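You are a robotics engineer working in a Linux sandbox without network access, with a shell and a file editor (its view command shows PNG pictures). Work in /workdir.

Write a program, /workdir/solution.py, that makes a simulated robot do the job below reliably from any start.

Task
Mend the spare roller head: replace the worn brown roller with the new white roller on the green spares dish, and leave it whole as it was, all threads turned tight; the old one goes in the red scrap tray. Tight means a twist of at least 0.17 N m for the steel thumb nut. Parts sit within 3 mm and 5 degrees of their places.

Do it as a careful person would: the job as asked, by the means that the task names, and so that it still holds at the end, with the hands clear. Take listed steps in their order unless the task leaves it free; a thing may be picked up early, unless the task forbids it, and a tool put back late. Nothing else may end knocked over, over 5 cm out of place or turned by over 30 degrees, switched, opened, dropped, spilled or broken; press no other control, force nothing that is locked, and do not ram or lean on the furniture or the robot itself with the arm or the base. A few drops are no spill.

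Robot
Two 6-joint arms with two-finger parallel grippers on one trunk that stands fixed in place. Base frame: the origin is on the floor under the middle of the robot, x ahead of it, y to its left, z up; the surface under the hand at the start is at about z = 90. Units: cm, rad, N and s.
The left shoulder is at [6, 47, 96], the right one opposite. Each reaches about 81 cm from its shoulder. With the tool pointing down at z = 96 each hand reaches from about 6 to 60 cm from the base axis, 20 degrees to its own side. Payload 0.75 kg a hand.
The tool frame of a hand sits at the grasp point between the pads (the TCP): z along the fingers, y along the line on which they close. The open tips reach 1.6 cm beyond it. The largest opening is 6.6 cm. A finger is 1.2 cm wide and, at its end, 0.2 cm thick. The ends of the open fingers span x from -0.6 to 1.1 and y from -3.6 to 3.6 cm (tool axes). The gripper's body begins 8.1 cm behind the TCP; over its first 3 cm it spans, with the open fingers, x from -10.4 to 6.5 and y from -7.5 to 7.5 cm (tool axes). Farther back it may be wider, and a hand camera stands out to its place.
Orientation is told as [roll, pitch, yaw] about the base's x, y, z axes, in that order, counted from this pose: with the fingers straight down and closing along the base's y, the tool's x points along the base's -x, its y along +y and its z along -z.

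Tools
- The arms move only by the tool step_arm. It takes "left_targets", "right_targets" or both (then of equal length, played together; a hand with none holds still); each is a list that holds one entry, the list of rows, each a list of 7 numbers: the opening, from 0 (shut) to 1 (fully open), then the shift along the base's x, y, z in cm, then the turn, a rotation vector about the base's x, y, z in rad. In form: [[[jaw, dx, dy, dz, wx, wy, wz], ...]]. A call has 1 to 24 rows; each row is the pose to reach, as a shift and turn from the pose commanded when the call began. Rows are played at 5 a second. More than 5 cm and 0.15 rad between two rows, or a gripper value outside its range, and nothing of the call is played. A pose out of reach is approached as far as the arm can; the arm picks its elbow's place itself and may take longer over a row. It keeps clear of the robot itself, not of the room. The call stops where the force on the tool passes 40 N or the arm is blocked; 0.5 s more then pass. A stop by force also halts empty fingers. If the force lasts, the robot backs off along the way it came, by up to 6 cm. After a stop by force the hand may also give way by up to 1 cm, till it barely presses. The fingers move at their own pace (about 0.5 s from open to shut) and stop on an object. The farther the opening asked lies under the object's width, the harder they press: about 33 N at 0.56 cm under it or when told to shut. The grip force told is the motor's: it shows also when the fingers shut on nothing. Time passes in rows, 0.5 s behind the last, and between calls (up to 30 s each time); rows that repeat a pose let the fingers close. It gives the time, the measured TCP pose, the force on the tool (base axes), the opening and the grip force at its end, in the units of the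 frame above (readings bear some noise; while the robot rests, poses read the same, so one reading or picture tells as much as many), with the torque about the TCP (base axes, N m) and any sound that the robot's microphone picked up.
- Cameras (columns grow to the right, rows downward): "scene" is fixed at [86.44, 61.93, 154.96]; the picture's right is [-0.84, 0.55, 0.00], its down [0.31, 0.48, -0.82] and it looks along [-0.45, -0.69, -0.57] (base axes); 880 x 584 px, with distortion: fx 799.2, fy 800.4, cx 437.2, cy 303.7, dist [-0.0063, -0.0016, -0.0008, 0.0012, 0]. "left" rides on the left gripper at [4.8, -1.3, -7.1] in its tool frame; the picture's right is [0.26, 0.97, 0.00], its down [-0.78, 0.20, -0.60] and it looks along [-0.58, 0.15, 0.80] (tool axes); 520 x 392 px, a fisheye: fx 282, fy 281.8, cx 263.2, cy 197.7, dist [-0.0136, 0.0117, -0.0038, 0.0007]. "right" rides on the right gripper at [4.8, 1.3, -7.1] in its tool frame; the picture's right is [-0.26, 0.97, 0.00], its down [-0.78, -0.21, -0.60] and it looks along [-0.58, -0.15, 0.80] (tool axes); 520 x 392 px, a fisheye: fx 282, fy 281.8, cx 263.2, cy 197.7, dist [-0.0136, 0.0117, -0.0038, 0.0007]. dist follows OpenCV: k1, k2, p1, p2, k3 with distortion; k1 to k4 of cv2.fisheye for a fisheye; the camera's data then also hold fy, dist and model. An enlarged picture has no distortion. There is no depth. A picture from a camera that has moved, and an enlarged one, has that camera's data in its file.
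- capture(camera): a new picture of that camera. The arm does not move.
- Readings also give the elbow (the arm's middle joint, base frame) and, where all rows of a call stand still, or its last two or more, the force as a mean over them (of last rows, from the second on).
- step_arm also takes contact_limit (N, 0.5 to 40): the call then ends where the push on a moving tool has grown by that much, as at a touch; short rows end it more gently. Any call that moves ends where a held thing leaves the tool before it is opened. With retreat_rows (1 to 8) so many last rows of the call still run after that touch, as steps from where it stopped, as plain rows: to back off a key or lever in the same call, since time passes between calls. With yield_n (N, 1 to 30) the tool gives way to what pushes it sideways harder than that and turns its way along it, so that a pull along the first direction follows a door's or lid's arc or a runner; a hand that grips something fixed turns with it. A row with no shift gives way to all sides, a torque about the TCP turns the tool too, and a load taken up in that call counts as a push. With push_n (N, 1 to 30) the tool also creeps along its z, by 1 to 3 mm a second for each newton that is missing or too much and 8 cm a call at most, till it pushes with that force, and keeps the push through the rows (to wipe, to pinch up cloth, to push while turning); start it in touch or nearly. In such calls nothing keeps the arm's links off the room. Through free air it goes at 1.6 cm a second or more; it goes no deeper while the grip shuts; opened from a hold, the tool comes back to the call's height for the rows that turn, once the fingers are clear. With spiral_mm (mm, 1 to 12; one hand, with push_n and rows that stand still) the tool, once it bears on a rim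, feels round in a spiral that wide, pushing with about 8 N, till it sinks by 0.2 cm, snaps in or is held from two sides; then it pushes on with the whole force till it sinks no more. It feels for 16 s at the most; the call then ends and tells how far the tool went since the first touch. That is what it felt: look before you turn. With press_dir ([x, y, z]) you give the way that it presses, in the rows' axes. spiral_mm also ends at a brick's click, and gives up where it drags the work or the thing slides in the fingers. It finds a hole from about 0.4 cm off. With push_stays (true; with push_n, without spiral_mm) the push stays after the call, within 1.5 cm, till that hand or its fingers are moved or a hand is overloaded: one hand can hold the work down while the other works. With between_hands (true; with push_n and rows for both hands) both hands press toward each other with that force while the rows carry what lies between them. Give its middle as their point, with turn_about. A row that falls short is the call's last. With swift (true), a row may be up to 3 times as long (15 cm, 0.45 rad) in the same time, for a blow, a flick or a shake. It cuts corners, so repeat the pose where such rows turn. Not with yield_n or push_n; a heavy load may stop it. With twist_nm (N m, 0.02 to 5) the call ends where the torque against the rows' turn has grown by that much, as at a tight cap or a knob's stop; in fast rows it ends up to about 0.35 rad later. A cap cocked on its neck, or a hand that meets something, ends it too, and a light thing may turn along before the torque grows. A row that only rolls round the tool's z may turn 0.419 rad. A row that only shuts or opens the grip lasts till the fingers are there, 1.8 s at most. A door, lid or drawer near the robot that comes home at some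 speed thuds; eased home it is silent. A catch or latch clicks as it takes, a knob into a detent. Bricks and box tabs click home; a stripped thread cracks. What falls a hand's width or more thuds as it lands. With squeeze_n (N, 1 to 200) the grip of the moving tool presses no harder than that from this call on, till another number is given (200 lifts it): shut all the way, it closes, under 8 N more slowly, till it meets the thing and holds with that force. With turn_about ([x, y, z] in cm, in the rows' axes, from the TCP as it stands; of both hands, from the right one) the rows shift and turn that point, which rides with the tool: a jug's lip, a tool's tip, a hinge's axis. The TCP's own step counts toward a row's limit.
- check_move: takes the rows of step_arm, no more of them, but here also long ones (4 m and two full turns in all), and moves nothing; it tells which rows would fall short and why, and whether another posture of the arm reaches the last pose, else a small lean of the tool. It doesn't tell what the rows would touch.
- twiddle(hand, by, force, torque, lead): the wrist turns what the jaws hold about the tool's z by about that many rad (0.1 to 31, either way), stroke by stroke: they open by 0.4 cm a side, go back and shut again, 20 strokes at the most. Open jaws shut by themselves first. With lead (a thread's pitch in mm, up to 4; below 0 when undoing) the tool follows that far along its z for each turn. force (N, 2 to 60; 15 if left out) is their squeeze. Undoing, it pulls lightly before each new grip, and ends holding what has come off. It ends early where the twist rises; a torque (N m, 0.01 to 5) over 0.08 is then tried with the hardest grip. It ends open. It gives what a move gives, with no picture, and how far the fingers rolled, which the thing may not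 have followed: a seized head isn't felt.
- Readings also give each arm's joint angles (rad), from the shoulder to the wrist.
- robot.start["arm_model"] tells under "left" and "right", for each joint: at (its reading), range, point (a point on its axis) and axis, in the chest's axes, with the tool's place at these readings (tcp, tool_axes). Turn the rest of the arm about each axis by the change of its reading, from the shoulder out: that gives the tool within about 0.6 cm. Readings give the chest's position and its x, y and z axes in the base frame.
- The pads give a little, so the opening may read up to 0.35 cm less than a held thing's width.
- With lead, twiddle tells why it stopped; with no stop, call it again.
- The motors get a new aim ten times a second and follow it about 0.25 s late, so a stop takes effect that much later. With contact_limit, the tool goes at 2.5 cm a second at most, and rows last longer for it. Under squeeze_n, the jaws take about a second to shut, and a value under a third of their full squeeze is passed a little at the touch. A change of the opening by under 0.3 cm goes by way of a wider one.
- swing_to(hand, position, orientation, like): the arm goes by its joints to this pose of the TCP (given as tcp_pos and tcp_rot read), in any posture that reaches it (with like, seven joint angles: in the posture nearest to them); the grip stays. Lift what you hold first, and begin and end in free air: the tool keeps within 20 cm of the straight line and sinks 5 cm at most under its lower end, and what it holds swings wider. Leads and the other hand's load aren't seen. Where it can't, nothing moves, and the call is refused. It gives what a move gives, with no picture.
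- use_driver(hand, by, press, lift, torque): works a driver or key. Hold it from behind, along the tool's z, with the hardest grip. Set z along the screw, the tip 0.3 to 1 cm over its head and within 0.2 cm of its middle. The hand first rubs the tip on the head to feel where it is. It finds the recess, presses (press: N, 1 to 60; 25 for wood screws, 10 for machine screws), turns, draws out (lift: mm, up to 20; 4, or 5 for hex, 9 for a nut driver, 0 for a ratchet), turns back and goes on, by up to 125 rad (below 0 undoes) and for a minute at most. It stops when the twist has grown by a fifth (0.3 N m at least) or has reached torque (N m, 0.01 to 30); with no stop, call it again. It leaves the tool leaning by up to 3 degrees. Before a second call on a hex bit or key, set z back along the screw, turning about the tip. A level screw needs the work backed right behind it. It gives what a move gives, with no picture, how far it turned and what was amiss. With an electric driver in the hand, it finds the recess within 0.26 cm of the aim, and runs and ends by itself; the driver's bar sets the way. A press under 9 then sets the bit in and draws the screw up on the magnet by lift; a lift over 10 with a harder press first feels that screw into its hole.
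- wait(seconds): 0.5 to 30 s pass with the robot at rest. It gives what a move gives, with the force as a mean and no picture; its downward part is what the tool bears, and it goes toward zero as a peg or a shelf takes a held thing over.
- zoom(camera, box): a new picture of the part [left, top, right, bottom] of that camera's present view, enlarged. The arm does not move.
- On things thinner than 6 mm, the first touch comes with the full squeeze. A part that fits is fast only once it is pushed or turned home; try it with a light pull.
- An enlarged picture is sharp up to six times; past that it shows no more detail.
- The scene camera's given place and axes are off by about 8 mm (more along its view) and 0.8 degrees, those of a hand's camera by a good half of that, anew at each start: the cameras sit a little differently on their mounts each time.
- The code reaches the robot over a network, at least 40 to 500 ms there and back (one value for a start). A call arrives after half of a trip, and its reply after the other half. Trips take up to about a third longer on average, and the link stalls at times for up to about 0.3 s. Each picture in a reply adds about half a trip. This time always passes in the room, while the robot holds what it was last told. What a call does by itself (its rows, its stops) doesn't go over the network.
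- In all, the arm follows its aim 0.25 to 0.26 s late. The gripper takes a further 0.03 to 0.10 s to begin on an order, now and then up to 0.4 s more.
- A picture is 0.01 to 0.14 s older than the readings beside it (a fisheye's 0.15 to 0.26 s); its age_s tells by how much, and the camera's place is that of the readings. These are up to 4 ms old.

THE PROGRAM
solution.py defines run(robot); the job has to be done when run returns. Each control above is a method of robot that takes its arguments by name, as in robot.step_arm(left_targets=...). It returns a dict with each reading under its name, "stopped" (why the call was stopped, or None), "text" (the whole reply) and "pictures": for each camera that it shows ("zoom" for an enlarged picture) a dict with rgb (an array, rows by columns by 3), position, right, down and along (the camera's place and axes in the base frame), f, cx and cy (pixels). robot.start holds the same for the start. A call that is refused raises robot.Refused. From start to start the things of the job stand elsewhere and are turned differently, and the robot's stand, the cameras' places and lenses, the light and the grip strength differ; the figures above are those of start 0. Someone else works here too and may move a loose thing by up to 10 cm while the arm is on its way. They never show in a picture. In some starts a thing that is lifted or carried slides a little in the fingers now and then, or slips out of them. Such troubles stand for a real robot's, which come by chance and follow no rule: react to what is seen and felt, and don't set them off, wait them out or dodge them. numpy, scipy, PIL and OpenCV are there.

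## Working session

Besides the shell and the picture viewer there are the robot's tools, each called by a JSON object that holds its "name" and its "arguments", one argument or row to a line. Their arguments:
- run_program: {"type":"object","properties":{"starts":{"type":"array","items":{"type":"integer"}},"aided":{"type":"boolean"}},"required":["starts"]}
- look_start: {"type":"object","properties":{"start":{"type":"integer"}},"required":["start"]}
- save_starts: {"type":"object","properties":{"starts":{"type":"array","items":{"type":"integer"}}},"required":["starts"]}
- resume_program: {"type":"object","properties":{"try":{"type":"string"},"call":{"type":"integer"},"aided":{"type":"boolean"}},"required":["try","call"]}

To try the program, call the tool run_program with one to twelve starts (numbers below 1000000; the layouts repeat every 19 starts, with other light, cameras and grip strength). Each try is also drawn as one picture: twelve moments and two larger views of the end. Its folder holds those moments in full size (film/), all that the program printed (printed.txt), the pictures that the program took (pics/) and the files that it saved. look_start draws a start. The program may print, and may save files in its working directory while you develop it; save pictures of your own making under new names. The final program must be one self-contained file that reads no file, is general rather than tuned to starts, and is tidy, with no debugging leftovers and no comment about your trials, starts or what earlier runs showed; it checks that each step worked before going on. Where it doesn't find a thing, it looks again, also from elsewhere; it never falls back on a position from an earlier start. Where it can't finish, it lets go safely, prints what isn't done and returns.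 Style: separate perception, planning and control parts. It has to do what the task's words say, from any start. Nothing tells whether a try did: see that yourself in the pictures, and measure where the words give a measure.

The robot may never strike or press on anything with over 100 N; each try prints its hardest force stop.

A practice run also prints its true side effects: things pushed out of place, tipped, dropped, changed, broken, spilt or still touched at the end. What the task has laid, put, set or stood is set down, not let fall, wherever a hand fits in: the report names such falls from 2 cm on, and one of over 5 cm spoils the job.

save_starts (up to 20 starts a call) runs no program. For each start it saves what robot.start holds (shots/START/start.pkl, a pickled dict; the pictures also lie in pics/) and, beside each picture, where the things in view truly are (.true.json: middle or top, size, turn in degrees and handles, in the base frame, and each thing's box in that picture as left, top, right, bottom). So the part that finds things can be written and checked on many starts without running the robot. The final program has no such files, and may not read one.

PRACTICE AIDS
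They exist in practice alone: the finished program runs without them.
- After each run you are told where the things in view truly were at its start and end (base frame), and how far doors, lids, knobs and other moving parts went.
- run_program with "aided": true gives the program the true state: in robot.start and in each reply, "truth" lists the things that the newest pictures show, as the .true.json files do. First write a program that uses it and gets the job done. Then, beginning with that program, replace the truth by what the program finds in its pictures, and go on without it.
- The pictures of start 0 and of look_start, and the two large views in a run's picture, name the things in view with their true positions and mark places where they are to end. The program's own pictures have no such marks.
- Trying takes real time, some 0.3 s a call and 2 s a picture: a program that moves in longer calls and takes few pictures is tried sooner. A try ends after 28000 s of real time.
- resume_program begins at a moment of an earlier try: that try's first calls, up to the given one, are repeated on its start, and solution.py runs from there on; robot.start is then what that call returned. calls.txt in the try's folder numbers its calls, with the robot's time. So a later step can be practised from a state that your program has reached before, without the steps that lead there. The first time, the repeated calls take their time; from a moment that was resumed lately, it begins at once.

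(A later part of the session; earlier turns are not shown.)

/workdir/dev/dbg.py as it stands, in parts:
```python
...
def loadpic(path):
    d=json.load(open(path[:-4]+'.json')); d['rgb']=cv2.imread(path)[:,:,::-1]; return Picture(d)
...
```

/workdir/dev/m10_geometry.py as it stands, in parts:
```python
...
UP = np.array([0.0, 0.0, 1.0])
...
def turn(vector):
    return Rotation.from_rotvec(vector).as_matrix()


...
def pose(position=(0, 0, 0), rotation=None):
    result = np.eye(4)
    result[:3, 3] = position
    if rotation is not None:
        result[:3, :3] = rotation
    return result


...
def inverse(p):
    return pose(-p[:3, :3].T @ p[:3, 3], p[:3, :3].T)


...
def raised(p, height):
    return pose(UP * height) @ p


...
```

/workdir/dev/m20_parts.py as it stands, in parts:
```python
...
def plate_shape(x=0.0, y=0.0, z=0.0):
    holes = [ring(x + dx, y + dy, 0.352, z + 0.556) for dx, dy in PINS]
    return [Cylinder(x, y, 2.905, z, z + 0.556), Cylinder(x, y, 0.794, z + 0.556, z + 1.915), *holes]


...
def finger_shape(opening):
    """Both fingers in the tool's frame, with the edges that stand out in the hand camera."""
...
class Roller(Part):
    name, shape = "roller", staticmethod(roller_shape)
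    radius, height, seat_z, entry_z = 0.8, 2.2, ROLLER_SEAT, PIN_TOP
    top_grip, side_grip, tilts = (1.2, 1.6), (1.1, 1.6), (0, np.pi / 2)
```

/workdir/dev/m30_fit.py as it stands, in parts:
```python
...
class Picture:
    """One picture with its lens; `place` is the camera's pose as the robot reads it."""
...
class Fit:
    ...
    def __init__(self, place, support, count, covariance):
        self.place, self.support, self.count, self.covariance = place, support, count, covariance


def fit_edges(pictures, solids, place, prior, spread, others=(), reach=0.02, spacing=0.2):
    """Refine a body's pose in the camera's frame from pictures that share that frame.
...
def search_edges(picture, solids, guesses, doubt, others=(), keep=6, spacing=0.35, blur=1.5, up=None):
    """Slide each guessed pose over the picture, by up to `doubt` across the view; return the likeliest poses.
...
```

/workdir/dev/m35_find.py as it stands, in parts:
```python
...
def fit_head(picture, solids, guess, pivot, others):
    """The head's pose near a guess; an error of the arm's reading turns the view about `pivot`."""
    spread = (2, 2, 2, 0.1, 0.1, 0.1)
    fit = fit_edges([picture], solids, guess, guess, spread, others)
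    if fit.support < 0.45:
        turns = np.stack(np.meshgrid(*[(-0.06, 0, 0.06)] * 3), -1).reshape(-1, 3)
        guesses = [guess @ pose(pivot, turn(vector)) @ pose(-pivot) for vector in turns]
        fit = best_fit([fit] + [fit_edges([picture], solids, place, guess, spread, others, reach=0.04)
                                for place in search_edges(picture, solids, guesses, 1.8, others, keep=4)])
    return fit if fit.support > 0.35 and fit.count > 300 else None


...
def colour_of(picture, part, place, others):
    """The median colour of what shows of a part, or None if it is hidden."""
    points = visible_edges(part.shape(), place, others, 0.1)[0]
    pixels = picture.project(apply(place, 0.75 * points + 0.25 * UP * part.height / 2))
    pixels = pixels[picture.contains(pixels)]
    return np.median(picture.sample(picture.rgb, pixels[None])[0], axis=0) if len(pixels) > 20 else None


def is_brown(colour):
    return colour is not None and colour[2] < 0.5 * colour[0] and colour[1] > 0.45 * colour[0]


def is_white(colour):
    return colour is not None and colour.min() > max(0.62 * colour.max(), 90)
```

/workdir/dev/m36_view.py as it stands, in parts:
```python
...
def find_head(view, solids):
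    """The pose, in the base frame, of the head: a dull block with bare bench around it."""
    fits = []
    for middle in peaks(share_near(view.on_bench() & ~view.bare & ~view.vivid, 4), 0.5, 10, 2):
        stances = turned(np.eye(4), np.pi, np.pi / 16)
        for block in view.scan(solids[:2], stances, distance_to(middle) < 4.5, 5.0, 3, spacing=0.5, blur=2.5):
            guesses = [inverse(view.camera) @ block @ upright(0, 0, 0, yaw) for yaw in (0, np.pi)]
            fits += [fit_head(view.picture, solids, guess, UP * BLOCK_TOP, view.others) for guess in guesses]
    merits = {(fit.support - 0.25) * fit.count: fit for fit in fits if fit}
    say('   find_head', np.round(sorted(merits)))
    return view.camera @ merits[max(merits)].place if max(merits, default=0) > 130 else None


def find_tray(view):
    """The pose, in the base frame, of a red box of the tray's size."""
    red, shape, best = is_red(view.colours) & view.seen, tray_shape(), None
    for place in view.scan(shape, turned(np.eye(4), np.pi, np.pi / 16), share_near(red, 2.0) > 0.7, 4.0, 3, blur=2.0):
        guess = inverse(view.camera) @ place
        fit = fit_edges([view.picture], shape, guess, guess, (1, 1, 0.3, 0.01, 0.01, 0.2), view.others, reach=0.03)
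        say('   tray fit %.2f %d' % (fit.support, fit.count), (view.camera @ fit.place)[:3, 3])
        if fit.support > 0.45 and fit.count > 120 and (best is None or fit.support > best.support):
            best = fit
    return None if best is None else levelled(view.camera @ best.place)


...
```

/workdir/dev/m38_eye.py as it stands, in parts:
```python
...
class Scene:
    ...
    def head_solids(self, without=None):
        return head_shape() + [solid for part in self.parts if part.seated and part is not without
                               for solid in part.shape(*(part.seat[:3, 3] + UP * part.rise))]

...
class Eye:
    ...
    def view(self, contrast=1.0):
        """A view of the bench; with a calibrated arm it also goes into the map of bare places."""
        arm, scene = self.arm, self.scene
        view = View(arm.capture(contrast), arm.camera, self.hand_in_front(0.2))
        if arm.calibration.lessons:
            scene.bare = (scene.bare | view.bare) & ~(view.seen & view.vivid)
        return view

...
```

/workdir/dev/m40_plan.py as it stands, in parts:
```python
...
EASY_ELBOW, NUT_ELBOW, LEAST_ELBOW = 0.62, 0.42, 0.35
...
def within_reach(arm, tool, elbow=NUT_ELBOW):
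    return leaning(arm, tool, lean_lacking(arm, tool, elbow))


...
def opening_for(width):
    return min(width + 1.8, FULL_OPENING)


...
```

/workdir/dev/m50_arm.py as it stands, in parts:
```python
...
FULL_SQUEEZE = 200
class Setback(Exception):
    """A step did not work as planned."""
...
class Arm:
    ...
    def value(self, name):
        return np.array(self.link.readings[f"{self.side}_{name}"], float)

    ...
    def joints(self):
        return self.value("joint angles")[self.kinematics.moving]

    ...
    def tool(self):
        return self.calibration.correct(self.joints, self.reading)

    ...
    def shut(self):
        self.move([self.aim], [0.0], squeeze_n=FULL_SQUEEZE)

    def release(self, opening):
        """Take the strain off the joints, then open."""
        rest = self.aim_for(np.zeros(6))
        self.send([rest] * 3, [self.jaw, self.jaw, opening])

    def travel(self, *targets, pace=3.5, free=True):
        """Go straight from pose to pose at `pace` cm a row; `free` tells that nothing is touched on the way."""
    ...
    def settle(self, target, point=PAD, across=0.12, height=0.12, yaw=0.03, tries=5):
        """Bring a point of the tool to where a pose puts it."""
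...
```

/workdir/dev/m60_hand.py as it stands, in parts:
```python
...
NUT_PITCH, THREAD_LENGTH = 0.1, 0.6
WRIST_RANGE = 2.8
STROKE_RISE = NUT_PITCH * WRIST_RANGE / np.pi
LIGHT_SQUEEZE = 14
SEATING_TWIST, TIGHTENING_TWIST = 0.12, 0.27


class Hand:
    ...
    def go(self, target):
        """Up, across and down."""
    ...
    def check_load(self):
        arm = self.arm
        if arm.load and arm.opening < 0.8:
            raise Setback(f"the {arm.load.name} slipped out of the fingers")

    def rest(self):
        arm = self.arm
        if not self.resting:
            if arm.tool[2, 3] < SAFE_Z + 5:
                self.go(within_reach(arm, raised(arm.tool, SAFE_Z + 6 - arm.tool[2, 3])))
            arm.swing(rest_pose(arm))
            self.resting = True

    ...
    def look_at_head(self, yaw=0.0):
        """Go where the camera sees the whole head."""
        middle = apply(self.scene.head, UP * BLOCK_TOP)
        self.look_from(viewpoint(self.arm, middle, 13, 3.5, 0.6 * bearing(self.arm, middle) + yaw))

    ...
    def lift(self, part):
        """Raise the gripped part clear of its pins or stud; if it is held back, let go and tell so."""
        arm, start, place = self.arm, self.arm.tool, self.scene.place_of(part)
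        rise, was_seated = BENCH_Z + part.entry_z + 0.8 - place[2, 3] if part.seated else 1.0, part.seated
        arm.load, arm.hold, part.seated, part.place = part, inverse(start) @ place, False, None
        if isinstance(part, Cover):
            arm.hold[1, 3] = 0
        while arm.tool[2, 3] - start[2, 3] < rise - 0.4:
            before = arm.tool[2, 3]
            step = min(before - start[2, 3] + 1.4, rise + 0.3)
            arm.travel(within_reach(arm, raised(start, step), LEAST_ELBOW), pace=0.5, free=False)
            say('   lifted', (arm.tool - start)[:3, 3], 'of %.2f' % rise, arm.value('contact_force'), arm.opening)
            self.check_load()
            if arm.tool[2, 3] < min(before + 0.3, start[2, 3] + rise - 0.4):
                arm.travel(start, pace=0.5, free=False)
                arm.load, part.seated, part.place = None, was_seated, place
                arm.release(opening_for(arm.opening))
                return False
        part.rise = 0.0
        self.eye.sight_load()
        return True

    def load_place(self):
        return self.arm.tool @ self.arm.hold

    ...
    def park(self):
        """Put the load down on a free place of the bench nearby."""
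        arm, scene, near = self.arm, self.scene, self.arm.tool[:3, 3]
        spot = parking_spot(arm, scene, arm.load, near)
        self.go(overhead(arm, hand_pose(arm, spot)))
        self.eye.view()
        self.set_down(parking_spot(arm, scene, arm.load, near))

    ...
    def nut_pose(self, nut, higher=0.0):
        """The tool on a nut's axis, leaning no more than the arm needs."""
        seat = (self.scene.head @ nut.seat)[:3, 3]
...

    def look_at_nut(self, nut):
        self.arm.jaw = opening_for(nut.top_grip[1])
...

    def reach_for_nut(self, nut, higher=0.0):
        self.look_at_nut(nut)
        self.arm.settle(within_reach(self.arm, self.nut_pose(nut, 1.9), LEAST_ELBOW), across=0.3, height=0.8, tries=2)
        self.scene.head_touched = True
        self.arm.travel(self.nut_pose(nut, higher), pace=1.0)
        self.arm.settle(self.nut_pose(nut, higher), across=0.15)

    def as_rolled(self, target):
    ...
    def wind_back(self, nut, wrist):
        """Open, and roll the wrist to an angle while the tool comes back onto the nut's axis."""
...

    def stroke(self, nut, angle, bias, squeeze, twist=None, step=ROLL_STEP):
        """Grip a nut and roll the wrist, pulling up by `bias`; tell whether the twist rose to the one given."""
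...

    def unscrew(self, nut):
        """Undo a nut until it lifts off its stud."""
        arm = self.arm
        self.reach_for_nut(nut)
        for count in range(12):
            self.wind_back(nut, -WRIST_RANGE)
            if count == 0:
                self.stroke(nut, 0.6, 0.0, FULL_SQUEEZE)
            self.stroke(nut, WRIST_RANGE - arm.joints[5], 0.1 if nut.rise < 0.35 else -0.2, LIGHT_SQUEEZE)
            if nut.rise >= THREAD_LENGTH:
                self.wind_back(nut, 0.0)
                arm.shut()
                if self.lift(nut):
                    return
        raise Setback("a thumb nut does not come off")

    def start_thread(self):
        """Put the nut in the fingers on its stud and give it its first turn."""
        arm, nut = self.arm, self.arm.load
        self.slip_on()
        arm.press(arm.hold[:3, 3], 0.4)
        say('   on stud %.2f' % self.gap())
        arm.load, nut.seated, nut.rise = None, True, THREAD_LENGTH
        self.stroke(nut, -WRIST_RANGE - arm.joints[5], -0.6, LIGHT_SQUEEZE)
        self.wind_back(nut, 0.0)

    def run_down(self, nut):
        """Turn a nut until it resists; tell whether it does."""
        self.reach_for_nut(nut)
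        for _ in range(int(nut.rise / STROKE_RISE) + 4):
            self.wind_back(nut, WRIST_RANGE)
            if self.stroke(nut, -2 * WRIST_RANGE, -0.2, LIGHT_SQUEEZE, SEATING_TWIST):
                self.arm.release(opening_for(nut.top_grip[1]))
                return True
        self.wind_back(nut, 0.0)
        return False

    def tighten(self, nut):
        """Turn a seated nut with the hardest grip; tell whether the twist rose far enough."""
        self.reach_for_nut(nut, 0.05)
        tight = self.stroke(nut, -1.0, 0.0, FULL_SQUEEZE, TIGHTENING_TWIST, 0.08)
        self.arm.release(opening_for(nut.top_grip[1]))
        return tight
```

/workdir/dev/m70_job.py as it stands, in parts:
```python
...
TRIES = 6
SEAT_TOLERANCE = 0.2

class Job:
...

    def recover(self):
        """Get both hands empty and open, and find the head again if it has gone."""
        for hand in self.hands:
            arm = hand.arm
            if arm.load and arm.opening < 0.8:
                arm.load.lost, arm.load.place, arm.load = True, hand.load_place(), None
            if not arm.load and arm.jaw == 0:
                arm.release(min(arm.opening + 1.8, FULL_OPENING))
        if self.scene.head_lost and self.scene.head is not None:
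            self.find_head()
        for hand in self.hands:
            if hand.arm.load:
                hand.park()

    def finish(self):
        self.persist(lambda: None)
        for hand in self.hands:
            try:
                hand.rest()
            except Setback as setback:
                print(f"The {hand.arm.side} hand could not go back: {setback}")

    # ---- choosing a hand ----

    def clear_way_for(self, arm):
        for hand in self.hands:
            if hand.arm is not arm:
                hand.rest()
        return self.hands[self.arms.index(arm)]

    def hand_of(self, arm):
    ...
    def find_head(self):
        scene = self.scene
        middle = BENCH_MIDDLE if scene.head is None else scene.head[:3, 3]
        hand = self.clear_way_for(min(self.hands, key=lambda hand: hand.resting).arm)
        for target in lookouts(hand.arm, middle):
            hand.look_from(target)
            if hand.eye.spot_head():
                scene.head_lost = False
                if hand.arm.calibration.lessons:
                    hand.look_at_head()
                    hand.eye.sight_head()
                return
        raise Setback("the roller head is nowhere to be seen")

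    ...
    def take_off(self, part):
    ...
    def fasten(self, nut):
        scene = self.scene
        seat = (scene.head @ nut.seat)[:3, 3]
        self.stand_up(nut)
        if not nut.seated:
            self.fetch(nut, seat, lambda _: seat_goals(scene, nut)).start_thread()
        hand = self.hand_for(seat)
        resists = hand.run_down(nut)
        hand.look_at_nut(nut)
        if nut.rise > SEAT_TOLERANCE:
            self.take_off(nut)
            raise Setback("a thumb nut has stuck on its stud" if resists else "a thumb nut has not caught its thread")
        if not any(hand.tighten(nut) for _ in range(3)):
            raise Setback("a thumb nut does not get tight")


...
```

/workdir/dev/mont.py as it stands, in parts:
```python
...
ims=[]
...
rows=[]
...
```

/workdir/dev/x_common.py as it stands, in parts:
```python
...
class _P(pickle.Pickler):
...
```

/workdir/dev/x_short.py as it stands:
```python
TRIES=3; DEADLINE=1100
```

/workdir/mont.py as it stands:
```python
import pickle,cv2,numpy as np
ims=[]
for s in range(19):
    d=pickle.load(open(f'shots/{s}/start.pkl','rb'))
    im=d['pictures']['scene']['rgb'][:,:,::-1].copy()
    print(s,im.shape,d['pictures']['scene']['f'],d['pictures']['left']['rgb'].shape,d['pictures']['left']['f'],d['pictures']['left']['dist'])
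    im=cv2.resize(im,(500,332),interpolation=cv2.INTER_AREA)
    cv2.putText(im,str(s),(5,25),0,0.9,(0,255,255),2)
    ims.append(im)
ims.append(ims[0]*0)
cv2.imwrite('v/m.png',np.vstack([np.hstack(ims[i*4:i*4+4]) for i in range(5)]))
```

```bash
cd /workdir/dev; cat >> x_common.py <<'EOF'
# record the inputs of the fits for offline replay
_init=Picture.__init__
def _init2(self,data,contrast=1.0): _init(self,data,contrast); self.contrast=contrast
Picture.__init__=_init2
def _gs(self):
    d=dict(self.__dict__); d.pop('tones'); d['rgb']=cv2.imencode('.png',d['rgb'])[1]; return d
def _ss(self,d):
    self.__dict__.update(d); self.rgb=cv2.imdecode(d['rgb'],1)
    self.tones=self.contrast*cv2.GaussianBlur(np.sqrt(self.rgb.astype(np.float32)+8),(0,0),0.7)
Picture.__getstate__=_gs; Picture.__setstate__=_ss
REC=open('fits.pkl','wb'); NREC=[0]
def _rec(f):
    def g(*a):
        r=f(*a); say('   #%d'%NREC[0],f.__name__) if r is None and f.__name__=='fit_head' else 0
        _P(REC).dump(dict(n=NREC[0],name=f.__name__,args=a,res=r,truth=TRUE.get('now'),call=LINK[0].n)); REC.flush(); NREC[0]+=1
        return r
    return g
for _n in('fit_head','fit_part','fit_on_seat','fit_load','find_tray'): globals()[_n]=_rec(globals()[_n])
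_fh=find_head
def find_head(view,solids):
    global fit_head
    keep,fit_head=fit_head,fit_head.__closure__[0].cell_contents
    try: return _rec(_fh)(view,solids)
    finally: fit_head=keep
_say=say
def say(*a):
    if TRUE and isinstance(a[0],str):
        if a[0].startswith(('   stroke','   grip ')) or a[0]=='   grip': a=(*a,' '.join('%.1f/%d'%(t['centre'][2],t['yaw']) for t in TRUE['now'][1] if 'nut' in t['name'] and t['centre'][2]>97))
    if isinstance(a[0],str) and a[0].startswith(('   head','   seat','   part','   load','   tray','   find_head')): a=(*a,'#%d'%(NREC[0]-1))
    _say(*a)
EOF
cat >> dbg.py <<'EOF'
def _ss(self,d):
    self.__dict__.update(d); self.rgb=cv2.imdecode(d['rgb'],1); retone(self,self.contrast)
def retone(p,c): p.tones=c*cv2.GaussianBlur(np.sqrt(p.rgb.astype(np.float32)+8),(0,0),0.7); return p
Picture.__setstate__=_ss
class _U(pickle.Unpickler):
    def persistent_load(self,p): return None if p=='R' else globals()[p[1:]]
def records(run,names=None,only=None):
    f=open('/workdir/runs/%s/fits.pkl'%run,'rb')
    while True:
        try: r=_U(f).load()
        except EOFError: return
        if (names is None or r['name'] in names) and (only is None or r['n'] in only): r['run']=run; yield r
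def ck(run,i): return _U(open('/workdir/runs/%s/ck_%d.pkl'%(run,i),'rb')).load()
EOF
cd ../runs; P=025_start5/pics; python3 ../dev/mont.py ../v/a.png 4 480 $P/386_zoom.png $P/410_zoom.png $P/413_zoom.png $P/472_zoom.png 025_start0/pics/{195,196,197,198,199,200,201,202,203,204,205,206,207,208,209,210}_zoom.png 2>&1 | tail -1; ls 025_start0/pics/*zoom.png | tail -16 | tr '\n' ' '
```

```text
AttributeError: 'NoneType' object has no attribute 'shape'
025_start0/pics/151_zoom.png 025_start0/pics/155_zoom.png 025_start0/pics/168_zoom.png 025_start0/pics/172_zoom.png 025_start0/pics/181_zoom.png 025_start0/pics/191_zoom.png 025_start0/pics/195_zoom.png 025_start0/pics/202_zoom.png 025_start0/pics/208_zoom.png 025_start0/pics/210_zoom.png 025_start0/pics/217_zoom.png 025_start0/pics/221_zoom.png 025_start0/pics/234_zoom.png 025_start0/pics/238_zoom.png 025_start0/pics/240_zoom.png 025_start0/pics/245_zoom.png 
```

```bash
cd /workdir/runs; P=025_start5/pics; Q=025_start0/pics; python3 ../dev/mont.py ../v/a.png 4 400 $P/386_zoom.png $P/410_zoom.png $P/413_zoom.png $P/472_zoom.png $Q/202_zoom.png $Q/208_zoom.png $Q/210_zoom.png $Q/217_zoom.png 2>&1 | tail -1; ls $P/*zoom.png | tail -9 | tr '\n' ' '; python3 -c "
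import cv2
for n in (386,389,402,410,413):print(cv2.imread('$P/%d_zoom.png'%n).shape)"
```

```text
025_start5/pics/386_zoom.png 025_start5/pics/389_zoom.png 025_start5/pics/402_zoom.png 025_start5/pics/410_zoom.png 025_start5/pics/413_zoom.png 025_start5/pics/425_zoom.png 025_start5/pics/455_zoom.png 025_start5/pics/458_zoom.png 025_start5/pics/472_zoom.png (520, 520, 3)
(520, 520, 3)
(520, 520, 3)
(520, 520, 3)
(520, 520, 3)
```

View /workdir/v/a.png

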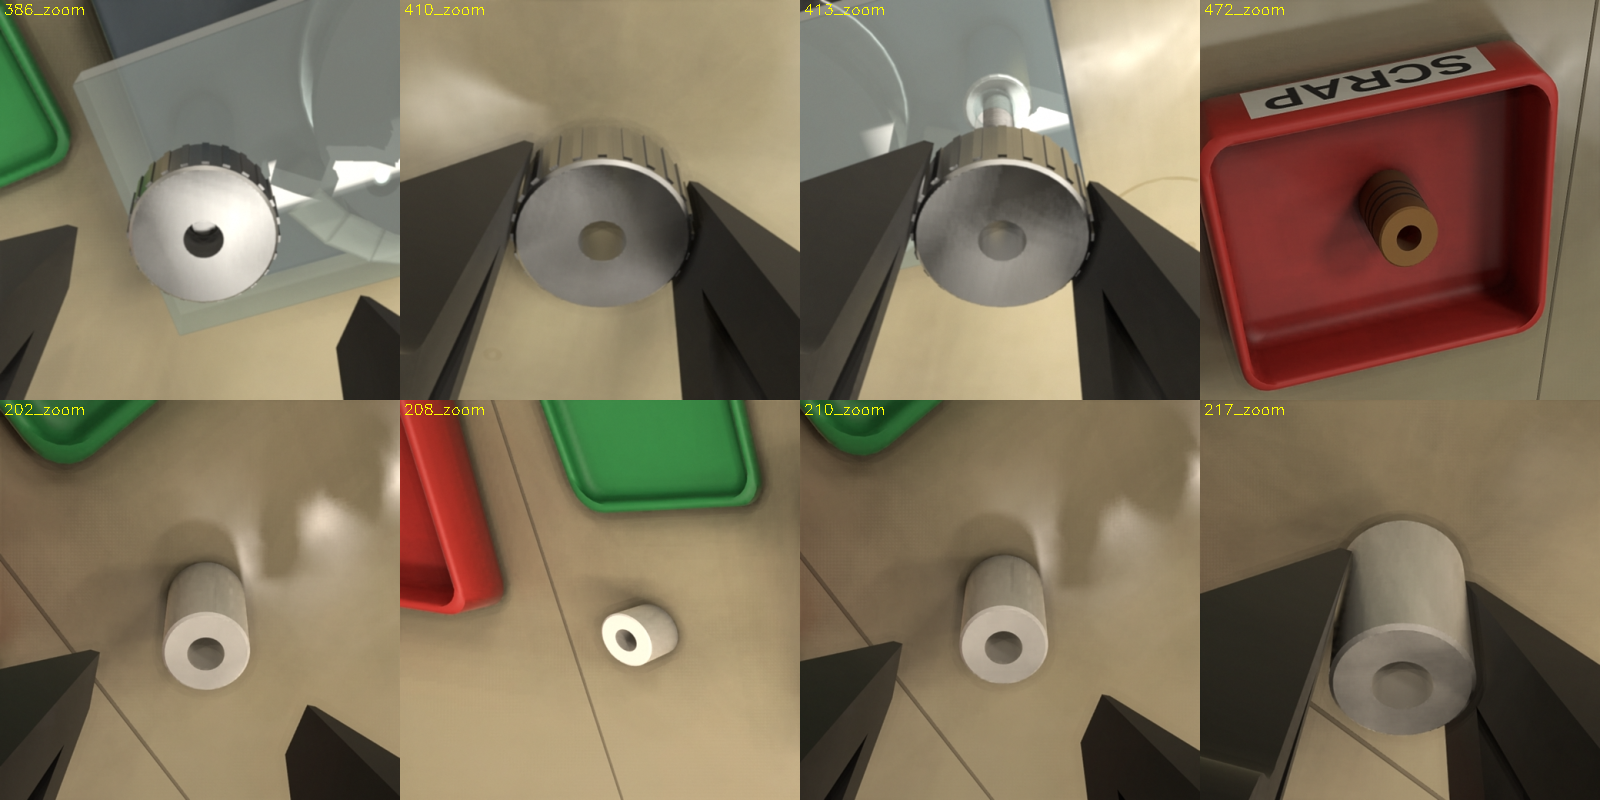

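```bash
cd /workdir/dev; cat > t4.py <<'EOF'
exec(open('dbg.py').read())
im=cv2.imread('../runs/025_start12/pics/216_zoom.png')[:,:,::-1]
for p in ((255,210),(235,190),(255,140),(230,160),(185,345),(200,280)): print(p,im[p[1],p[0]])
job=ck('025_start12',5); sc=job.scene
pic=loadpic('../runs/025_start12/pics/215_left.png'); z=loadpic('../runs/025_start12/pics/216_zoom.png')
fit=fit_head(pic,sc.head_solids(),inverse(pic.place)@sc.head,UP*5,[]); print(fit.support)
for r in sc.rollers: print(colour_of(z,r,fit.place@r.seat,[(sc.head_solids(r),fit.place,0.0)]))
# head with plate in hand
for run,n,k in (('025_start0',247,7),):
    job=ck(run,k); sc=job.scene; arm=job.arms[0]
    pic=loadpic('../runs/%s/pics/%d_left.png'%(run,n))
    hold=pose((0.35,0,2.4),np.diag([-1.,1,-1]))
    others=[(finger_shape(1.45),arm.mount,0.1),(plate_shape(),arm.mount@hold,0.1)]
    g=inverse(pic.place)@sc.head
    turns = np.stack(np.meshgrid(*[(-0.06, 0, 0.06)] * 3), -1).reshape(-1, 3)
    gs=[g@pose(UP*8,turn(v))@pose(-UP*8) for v in turns]
    for place in search_edges(pic,sc.head_solids(),gs,1.8,others,keep=6):
        f=fit_edges([pic],sc.head_solids(),place,g,(2,2,2,.1,.1,.1),others,reach=0.04); print(f.support,f.count,np.sqrt(np.diag(f.covariance)))
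EOF
python3 t4.py
```

```text
(255, 210) [90 72 50]
(235, 190) [56 44 30]
(255, 140) [84 65 41]
(230, 160) [112  87  57]
(185, 345) [93 99 97]
(200, 280) [ 99 103 106]Traceback (most recent call last):
  File "/workdir/dev/t4.py", line 4, in <module>
    job=ck('025_start12',5); sc=job.scene
  File "<string>", line 41, in ck
  File "<string>", line 30, in _ss
cv2.error: OpenCV(4.12.0) /io/opencv/modules/imgcodecs/src/loadsave.cpp:1268: error: (-215:Assertion failed) buf.checkVector(1, CV_8U) > 0 in function 'imdecode_'
```

```bash
cd /workdir/dev; sed -i 's/^    self.__dict__.update(d); self.rgb=cv2.imdecode(d\[.rgb.\],1); retone(self,self.contrast)/    self.__dict__.update(d)\n    if "tones" not in d: self.rgb=cv2.imdecode(d["rgb"],1); retone(self,self.contrast)/' dbg.py; python3 t4.py | tail -11
```

```text
(200, 280) [ 99 103 106]
0.6965211752697122
[95.  74.5 53.5]
[148. 155. 160.]
[136. 141. 147.]
0.7622609670260851 290 [0.016 0.016 0.026 0.004 0.004 0.002]
0.761475285189975 290 [0.016 0.016 0.026 0.004 0.004 0.002]
0.7620151051013339 290 [0.016 0.016 0.026 0.004 0.004 0.002]
0.7617286965560174 290 [0.016 0.016 0.026 0.004 0.004 0.002]
0.763006242000437 290 [0.016 0.016 0.026 0.004 0.004 0.002]
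0.7613895247401236 290 [0.016 0.016 0.026 0.004 0.004 0.002]
```

```bash
cd /workdir/dev; cat > ed.py <<'EOF'
def sub(f,a,b,n=1):
    s=open(f).read()
    assert s.count(a)>=1,(f,a)
    assert n==0 or s.count(a)==n,(f,a,s.count(a))
    open(f,'w').write(s.replace(a,b))
def between(f,a,b,new):
    s=open(f).read(); i=s.index(a); j=s.index(b,i) if b else len(s)
    open(f,'w').write(s[:i]+new+s[j:])
EOF
python3 - <<'EOF'
from ed import *
sub('m30_fit.py',"""        self.place, self.support, self.count, self.covariance = place, support, count, covariance
""","""        self.place, self.support, self.count, self.covariance = place, support, count, covariance
        self.merit = (support - 0.25) * count
""")
sub('m35_find.py',"fit.support > 0.35 and fit.count > 300","fit.support > 0.35 and fit.merit > 55")
sub('m35_find.py',"colour[2] < 0.5 * colour[0]","colour[2] < 0.7 * colour[0]")
sub('m35_find.py',"max(0.62 * colour.max(), 90)","max(0.7 * colour.max(), 80)")
between('m36_view.py',"    merits = {","\n\ndef find_tray","""    best = max(filter(None, fits), key=lambda fit: fit.merit, default=None)
    say('   find_head', best and round(best.merit))
    return view.camera @ best.place if best and best.merit > 130 else None
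""")
sub('m20_parts.py',"""(1.1, 1.6), (0, np.pi / 2)
""","""(1.1, 1.6), (0, np.pi / 2)
    contrast = 1.5
""")
between('m60_hand.py',"        while arm.tool[2, 3] - start[2, 3] < rise - 0.4:","                arm.travel(start","""        asked = risen = 0.0
        while risen < rise - 0.4:
            asked = min(asked + 1.4, max(rise + 0.3, asked + 0.5))
            arm.travel(within_reach(arm, raised(start, asked), LEAST_ELBOW), pace=0.5, free=False)
            say('   lifted', (arm.tool - start)[:3, 3], 'of %.2f' % rise, arm.value('contact_force'), arm.opening)
            self.check_load()
            risen = arm.tool[2, 3] - start[2, 3]
            if asked - risen > (0.7 if arm.value("contact_force")[2] < -12 else 1.8):
""")
sub('m60_hand.py',"""    def reach_for_nut(self, nut, higher=0.0):
        self.look_at_nut(nut)
""","""    def reach_for_nut(self, nut):
""")
sub('m60_hand.py',"""        self.arm.travel(self.nut_pose(nut, higher), pace=1.0)
        self.arm.settle(self.nut_pose(nut, higher), across=0.15)
""","""        self.arm.travel(self.nut_pose(nut), pace=1.0)
        self.arm.settle(self.nut_pose(nut), across=0.15)
""")
between('m60_hand.py',"    def unscrew(","    def start_thread",'''    def unscrew(self, nut):
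        """Undo a nut until it lifts off its stud."""
        arm = self.arm
        self.look_at_nut(nut)
        self.reach_for_nut(nut)
        strokes = (THREAD_LENGTH - max(nut.rise - 0.2, 0)) / STROKE_RISE + 0.5
        for count in range(1, 13):
            self.wind_back(nut, -WRIST_RANGE)
            if count == 1:
                self.stroke(nut, 0.6, 0.0, FULL_SQUEEZE)
            self.stroke(nut, WRIST_RANGE - arm.joints[5], 0.1 if nut.rise < 0.35 else -0.2, LIGHT_SQUEEZE)
            if count >= strokes:
                self.wind_back(nut, 0.0)
                arm.shut()
                if self.lift(nut):
                    return
        raise Setback("a thumb nut does not come off")

''')
sub('m60_hand.py','''tell whether it does."""
        self.reach_for_nut(nut)
''','''tell whether it does."""
        self.look_at_nut(nut)
        self.reach_for_nut(nut)
''')
between('m60_hand.py',"    def tighten(",None,'''    def tighten(self, nut):
        """Turn a seated nut with the hardest grip; tell whether the twist rose far enough."""
        arm, nut.rise = self.arm, 0.05
        self.go(self.nut_pose(nut, 2.3))
        self.reach_for_nut(nut)
        stopped = self.stroke(nut, -1.0, 0.0, FULL_SQUEEZE, TIGHTENING_TWIST, 0.08)
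        twist = abs(arm.value("torque") @ arm.tool[:3, 2])
        arm.release(opening_for(nut.top_grip[1]))
        return stopped or twist > LEAST_TWIST_READING
''')
sub('m60_hand.py',"SEATING_TWIST, TIGHTENING_TWIST = 0.12, 0.27","SEATING_TWIST, TIGHTENING_TWIST = 0.12, 0.27\nLEAST_TWIST_READING = 0.24  # the 0.17 N m asked for, and the wrist's friction")
sub('m60_hand.py',"self.go(self.nut_pose(nut, 2.3))","self.go(within_reach(arm, self.nut_pose(nut, 2.3)))")
sub('m70_job.py',"""        if nut.rise > SEAT_TOLERANCE:
            self.take_off(nut)""","""        if nut.rise > NUT_TOLERANCE:
            self.take_off(nut)""")
sub('m70_job.py',"SEAT_TOLERANCE = 0.2","SEAT_TOLERANCE, NUT_TOLERANCE = 0.2, 0.36")
sub('m70_job.py',"""                if hand.arm.calibration.lessons:
                    hand.look_at_head()""","""                if hand.arm.calibration.lessons and not hand.arm.load:
                    hand.look_at_head()""")
between('m70_job.py',"    def recover(","    # ---- choosing",'''    def recover(self):
        """Get both hands empty and open, and find the head again if it has gone."""
        for hand in self.hands:
            hand.open_if_empty()
        if self.scene.head_lost and self.scene.head is not None:
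            self.find_head()
        for hand in self.hands:
            if hand.arm.load:
                hand.park()

    def finish(self):
        """Put down what is still held, and take the hands away."""
        for hand in sorted(self.hands, key=lambda hand: hand.resting):
            for _ in range(TRIES):
                try:
                    hand.open_if_empty()
                    if hand.arm.load:
                        hand.park()
                    hand.rest()
                    break
                except Setback as setback:
                    print(f"Taking the {hand.arm.side} hand away: {setback}")

''')
sub('m60_hand.py',"    def rest(self):",'''    def open_if_empty(self):
        arm = self.arm
        if arm.load and arm.opening < 0.8:
            arm.load.lost, arm.load.place, arm.load = True, self.load_place(), None
        if not arm.load and arm.jaw == 0:
            arm.release(opening_for(arm.opening))

    def rest(self):''')
EOF
./build.sh "x_common.py x_short.py"; echo "TRIES=4; DEADLINE=1300" > x_short.py; ./build.sh "x_common.py x_short.py"
```

```text
built
built
```

{"name": "run_program", "arguments": {
  "starts": [0,7,10,12,18,3],
  "aided": true
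}}

```text
start 0: the program ran to its end; ended at 803 s after 420 calls; force stops 0; side effects: none; picture: runs/026_start0/film.png
truly, at the start (base frame, cm): white roller middle [39.2, 1.2, 91.1], turned -51.0 degrees; white roller middle [39.1, 13.2, 94.7], turned -90.0 degrees; white roller middle [39.1, 16.8, 94.7], turned -90.0 degrees; black rotor plate middle [38.0, 15.0, 96.8], turned -90.0 degrees; clear head cover middle [38.0, 15.0, 97.0], turned -90.0 degrees; steel thumb nut middle [38.0, 20.2, 98.2], turned -90.0 degrees; steel thumb nut middle [38.0, 9.8, 98.2], turned -90.0 degrees; worn brown roller middle [35.9, 15.0, 94.7], turned -90.0 degrees; red scrap tray top [34.8, -7.7, 90.4], turned -96.0 degrees; red scrap tray middle [34.8, -7.7, 91.2], turned -96.0 degrees; spare roller head middle [38.0, 15.0, 94.2], turned -90.0 degrees; green spares dish middle [32.5, 2.9, 90.4], turned -85.0 degrees; pump plug middle [50.7, -32.7, 107.0], turned -90.0 degrees; laptop memory module middle [63.6, 9.3, 90.5], turned 72.0 degrees; memory module middle [65.1, 11.0, 90.2], turned -99.0 degrees; memory module middle [68.3, 13.7, 90.1], turned -99.0 degrees
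truly, at the end (base frame, cm): white roller middle [35.7, 15.1, 94.7], turned -48.0 degrees; white roller middle [38.9, 13.5, 94.7], turned -87.0 degrees; white roller middle [38.8, 17.1, 94.7], turned -87.0 degrees; black rotor plate middle [37.8, 15.2, 96.8], turned -87.0 degrees; clear head cover middle [37.9, 15.2, 97.0], turned -88.0 degrees; steel thumb nut middle [37.6, 20.4, 98.2], turned -43.0 degrees; steel thumb nut middle [38.0, 10.1, 98.2], turned -72.0 degrees; worn brown roller middle [35.0, -7.8, 91.5], turned -134.0 degrees; red scrap tray top [34.8, -7.7, 90.4], turned -96.0 degrees; pump plug middle [50.7, -32.7, 107.0], turned -90.0 degrees; spare roller head middle [37.8, 15.3, 94.2], turned -87.0 degrees; red scrap tray middle [34.8, -7.7, 91.2], turned -96.0 degrees; green spares dish middle [32.5, 2.9, 90.4], turned -85.0 degrees
solution.py:1081: RuntimeWarning: invalid value encountered in arccos
  say('   grasp', part.name, arm.side, 'cost %.2f roll %.2f lean %.2f crowd %.2f' % (cost, roll_of(arm, tool), np.arccos(-tool[2, 2]), crowding(tool, opening_for(width), bodies)))

start 7: the program ran to its end; ended at 882 s after 478 calls; force stops 0; side effects: none; picture: runs/026_start7/film.png
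truly, at the start (base frame, cm): white roller middle [33.4, -13.2, 91.1], turned 141.0 degrees; white roller middle [39.1, 3.2, 94.7], turned -90.0 degrees; white roller middle [39.1, 6.8, 94.7], turned -90.0 degrees; black rotor plate middle [38.0, 5.0, 96.8], turned -90.0 degrees; clear head cover middle [38.0, 5.0, 97.0], turned -90.0 degrees; steel thumb nut middle [38.0, 10.2, 98.2], turned -90.0 degrees; steel thumb nut middle [38.0, -0.2, 98.2], turned -90.0 degrees; worn brown roller middle [35.9, 5.0, 94.7], turned -90.0 degrees; red scrap tray top [44.3, -7.6, 90.4], turned 171.0 degrees; green spares dish middle [34.5, -7.5, 90.4], turned -90.0 degrees; spare roller head middle [38.0, 5.0, 94.2], turned -90.0 degrees; red scrap tray middle [44.3, -7.6, 91.2], turned 171.0 degrees; pump plug middle [50.7, -42.7, 107.0], turned -90.0 degrees
truly, at the end (base frame, cm): white roller middle [37.0, 4.1, 94.7], turned 101.0 degrees; white roller middle [40.2, 2.5, 94.7], turned -87.0 degrees; white roller middle [40.0, 6.0, 94.7], turned -86.0 degrees; black rotor plate middle [39.1, 4.2, 96.8], turned -86.0 degrees; clear head cover middle [39.0, 4.2, 97.0], turned -87.0 degrees; steel thumb nut middle [38.7, 9.4, 98.2], turned -85.0 degrees; steel thumb nut middle [39.3, -1.0, 98.2], turned 21.0 degrees; worn brown roller middle [44.3, -7.5, 91.5], turned -64.0 degrees; red scrap tray top [44.3, -7.6, 90.4], turned 171.0 degrees; pump plug middle [50.7, -42.7, 107.0], turned -90.0 degrees; green spares dish middle [34.5, -7.5, 90.4], turned -90.0 degrees; spare roller head middle [39.0, 4.2, 94.2], turned -86.0 degrees; red scrap tray middle [44.3, -7.6, 91.2], turned 171.0 degrees

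start 10: the program ran to its end; ended at 790 s after 424 calls; force stops 0; side effects: ph base was pushed out of place; picture: runs/026_start10/film.png
truly, at the start (base frame, cm): white roller middle [48.5, 3.3, 91.1], turned 56.0 degrees; white roller middle [34.1, 3.2, 94.7], turned -90.0 degrees; white roller middle [34.1, 6.8, 94.7], turned -90.0 degrees; black rotor plate middle [33.0, 5.0, 96.8], turned -90.0 degrees; clear head cover middle [33.0, 5.0, 97.0], turned -90.0 degrees; steel thumb nut middle [33.0, 10.2, 98.2], turned -90.0 degrees; steel thumb nut middle [33.0, -0.2, 98.2], turned -90.0 degrees; worn brown roller middle [30.9, 5.0, 94.7], turned -90.0 degrees; red scrap tray top [42.1, -9.5, 90.4], turned -101.0 degrees; green spares dish middle [27.7, -12.0, 90.4], turned -89.0 degrees; spare roller head middle [33.0, 5.0, 94.2], turned -90.0 degrees; red scrap tray middle [42.1, -9.5, 91.2], turned -101.0 degrees; pump plug middle [45.7, -42.7, 107.0], turned -90.0 degrees; laptop memory module middle [58.6, -0.7, 90.5], turned 72.0 degrees; memory module middle [60.1, 1.0, 90.2], turned -99.0 degrees; memory module middle [63.3, 3.7, 90.1], turned -99.0 degrees
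truly, at the end (base frame, cm): white roller middle [32.3, 9.9, 94.7], turned 107.0 degrees; white roller middle [35.9, 10.2, 94.7], turned -55.0 degrees; white roller middle [33.8, 13.1, 94.7], turned -55.0 degrees; black rotor plate middle [34.0, 11.1, 96.8], turned -54.0 degrees; clear head cover middle [34.0, 11.0, 97.0], turned -54.0 degrees; steel thumb nut middle [31.0, 15.3, 98.2], turned -51.0 degrees; steel thumb nut middle [37.0, 6.8, 98.2], turned -22.0 degrees; worn brown roller middle [42.0, -9.4, 91.5], turned -119.0 degrees; red scrap tray top [42.1, -9.5, 90.4], turned -101.0 degrees; pump plug middle [45.7, -42.7, 107.0], turned -90.0 degrees; green spares dish middle [27.7, -12.0, 90.4], turned -89.0 degrees; spare roller head middle [34.0, 11.1, 94.2], turned -55.0 degrees; red scrap tray middle [42.1, -9.5, 91.2], turned -101.0 degrees; memory module middle [62.9, 32.2, 91.9], turned -116.0 degrees; memory module middle [63.8, 29.1, 93.3], turned -116.0 degrees; memory module middle [63.5, 31.0, 91.9], turned -116.0 degrees
gave up 10 the roller head is not where it was

start 12: the program ran to its end; ended at 809 s after 370 calls; force stops 0; side effects: none; picture: runs/026_start12/film.png
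truly, at the start (base frame, cm): white roller middle [39.0, 33.5, 91.1], turned 112.0 degrees; black rotor plate middle [43.0, 20.0, 96.8], turned -90.0 degrees; clear head cover middle [43.0, 20.0, 97.0], turned -90.0 degrees; steel thumb nut middle [43.0, 25.2, 98.2], turned -90.0 degrees; steel thumb nut middle [43.0, 14.8, 98.2], turned -90.0 degrees; worn brown roller middle [40.9, 20.0, 94.7], turned -90.0 degrees; red scrap tray top [44.8, -3.7, 90.4], turned -106.0 degrees; spare roller head middle [43.0, 20.0, 94.2], turned -90.0 degrees; pump plug middle [55.7, -27.7, 107.0], turned -90.0 degrees; green spares dish middle [46.8, 7.3, 90.4], turned -63.0 degrees; memory module middle [73.8, 44.1, 93.3], turned -116.0 degrees; memory module middle [72.9, 47.2, 91.9], turned -116.0 degrees; memory module middle [73.5, 46.0, 91.9], turned -116.0 degrees
truly, at the end (base frame, cm): white roller middle [40.9, 20.0, 94.7], turned 134.0 degrees; white roller middle [44.0, 18.2, 94.7], turned -90.0 degrees; black rotor plate middle [43.0, 19.9, 96.8], turned -90.0 degrees; clear head cover middle [43.0, 19.9, 97.0], turned -90.0 degrees; steel thumb nut middle [43.0, 25.2, 98.2], turned -73.0 degrees; steel thumb nut middle [43.0, 14.8, 98.2], turned -72.0 degrees; worn brown roller middle [44.9, -4.1, 91.5], turned -133.0 degrees; red scrap tray top [44.8, -3.7, 90.4], turned -106.0 degrees; pump plug middle [55.7, -27.7, 107.0], turned -90.0 degrees; spare roller head middle [43.0, 20.0, 94.2], turned -90.0 degrees; green spares dish middle [46.8, 7.3, 90.4], turned -63.0 degrees; red scrap tray middle [44.8, -3.7, 91.2], turned -106.0 degrees

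start 18: the program ran to its end; ended at 536 s after 235 calls; force stops 0; side effects: none; picture: runs/026_start18/film.png
truly, at the start (base frame, cm): white roller middle [35.5, 20.4, 91.1], turned 62.0 degrees; white roller middle [44.1, 18.2, 94.7], turned -90.0 degrees; white roller middle [44.1, 21.8, 94.7], turned -90.0 degrees; black rotor plate middle [43.0, 20.0, 96.8], turned -90.0 degrees; clear head cover middle [43.0, 20.0, 97.0], turned -90.0 degrees; steel thumb nut middle [43.0, 25.2, 98.2], turned -90.0 degrees; steel thumb nut middle [43.0, 14.8, 98.2], turned -90.0 degrees; red scrap tray top [41.9, -4.8, 90.4], turned -96.0 degrees; spare roller head middle [43.0, 20.0, 94.2], turned -90.0 degrees; pump plug middle [55.7, -27.7, 107.0], turned -90.0 degrees; green spares dish middle [40.1, 5.2, 90.4], turned -94.0 degrees
truly, at the end (base frame, cm): white roller middle [35.5, 20.4, 91.1], turned 62.0 degrees; white roller middle [43.9, 18.2, 94.7], turned -90.0 degrees; white roller middle [43.9, 21.8, 94.7], turned -90.0 degrees; black rotor plate middle [53.1, 33.4, 91.0], turned -72.0 degrees; clear head cover middle [50.9, 44.2, 90.4], turned 3.0 degrees; steel thumb nut middle [45.2, 33.9, 90.8], turned -26.0 degrees; steel thumb nut middle [52.5, 25.1, 90.8], turned 169.0 degrees; worn brown roller middle [41.7, -4.9, 91.5], turned -131.0 degrees; red scrap tray top [41.9, -4.9, 90.4], turned -96.0 degrees; pump plug middle [55.7, -27.7, 107.0], turned -90.0 degrees; spare roller head middle [42.9, 20.0, 94.2], turned -90.0 degrees; green spares dish middle [40.1, 5.2, 90.4], turned -94.0 degrees; red scrap tray middle [41.9, -4.9, 91.2], turned -96.0 degrees
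gave up 6 the hand cannot get at the new roller

start 3: the program ran to its end; ended at 1185 s after 682 calls; force stops 0; side effects: none; picture: runs/026_start3/film.png
truly, at the start (base frame, cm): white roller middle [41.4, -0.9, 91.1], turned 18.0 degrees; white roller middle [44.1, 8.2, 94.7], turned -90.0 degrees; white roller middle [44.1, 11.8, 94.7], turned -90.0 degrees; black rotor plate middle [43.0, 10.0, 96.8], turned -90.0 degrees; clear head cover middle [43.0, 10.0, 97.0], turned -90.0 degrees; steel thumb nut middle [43.0, 15.2, 98.2], turned -90.0 degrees; steel thumb nut middle [43.0, 4.8, 98.2], turned -90.0 degrees; worn brown roller middle [40.9, 10.0, 94.7], turned -90.0 degrees; red scrap tray top [50.6, -6.7, 90.4], turned -119.0 degrees; green spares dish middle [39.1, -8.5, 90.4], turned -91.0 degrees; spare roller head middle [43.0, 10.0, 94.2], turned -90.0 degrees; red scrap tray middle [50.6, -6.7, 91.2], turned -119.0 degrees; pump plug middle [55.7, -37.7, 107.0], turned -90.0 degrees
truly, at the end (base frame, cm): white roller middle [40.8, 10.0, 94.7], turned -26.0 degrees; white roller middle [44.0, 8.2, 94.7], turned -90.0 degrees; white roller middle [44.0, 11.8, 94.7], turned -90.0 degrees; black rotor plate middle [43.0, 9.9, 96.8], turned -91.0 degrees; clear head cover middle [43.0, 9.9, 97.0], turned -90.0 degrees; steel thumb nut middle [40.4, 29.7, 91.3], turned 121.0 degrees; steel thumb nut middle [42.9, 4.8, 98.2], turned -10.0 degrees; worn brown roller middle [50.8, -7.0, 91.5], turned -121.0 degrees; red scrap tray top [50.6, -6.7, 90.4], turned -119.0 degrees; pump plug middle [55.7, -37.7, 107.0], turned -90.0 degrees; spare roller head middle [43.0, 10.0, 94.2], turned -90.0 degrees; green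 spares dish middle [39.1, -8.5, 90.4], turned -91.0 degrees; red scrap tray middle [50.6, -6.7, 91.2], turned -119.0 degrees
gave up 10 the thumb nut is nowhere to be seen
```

```bash
cd /workdir/runs; for s in 0 7 10 12 18 3; do echo "== $s"; grep -E "^(STEP 11|SETBACK|GAVE)" 026_start$s/log.txt | cut -c1-130; done
```

```text
== 0
SETBACK the left arm was stopped in row 13 (left hand): the held thing left the tool; the commanded pose is now the measured one |
SETBACK the cover does not go all the way down | call 247 t 459 real 705
STEP 11 check that the worn roller is in the scrap tray | call 404 t 783 real 1174
== 7
SETBACK something is under the worn roller | call 186 t 357 real 531
SETBACK something is under the worn roller | call 207 t 387 real 584
SETBACK the left arm was stopped in row 9 (left hand): the held thing left the tool; the commanded pose is now the measured one | 
SETBACK the left arm was stopped in row 1 (left hand): the held thing left the tool; the commanded pose is now the measured one | 
SETBACK a thumb nut is not on its stud | call 430 t 798 real 1160
SETBACK the left arm was stopped in row 4 (left hand): the held thing left the tool; the commanded pose is now the measured one | 
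STEP 11 check that the worn roller is in the scrap tray | call 470 t 871 real 1255
== 10
SETBACK the fingers missed a thumb nut | call 396 t 732 real 1115
SETBACK a thumb nut is not on its stud | call 401 t 740 real 1126
SETBACK the fingers missed a thumb nut | call 418 t 777 real 1185
SETBACK the roller head is not where it was | call 422 t 785 real 1193
GAVE UP the roller head is not where it was
== 12
STEP 11 check that the worn roller is in the scrap tray | call 364 t 799 real 1127
== 18
SETBACK the left arm was stopped in row 7 (left hand): the held thing left the tool; the commanded pose is now the measured one | 
SETBACK the hand cannot get at the new roller | call 233 t 531 real 753
SETBACK the hand cannot get at the new roller | call 233 t 531 real 753
SETBACK the hand cannot get at the new roller | call 233 t 531 real 753
SETBACK the hand cannot get at the new roller | call 233 t 531 real 753
GAVE UP the hand cannot get at the new roller
== 3
SETBACK the left arm was stopped in row 1 (left hand): the held thing left the tool; the commanded pose is now the measured one | 
SETBACK the left arm was stopped in row 4 (left hand): the held thing left the tool; the commanded pose is now the measured one | 
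SETBACK the thumb nut is nowhere to be seen | call 449 t 859 real 1246
SETBACK the thumb nut is nowhere to be seen | call 527 t 965 real 1490
SETBACK the thumb nut is nowhere to be seen | call 604 t 1070 real 1693
SETBACK the thumb nut is nowhere to be seen | call 681 t 1175 real 1871
GAVE UP the thumb nut is nowhere to be seen
```

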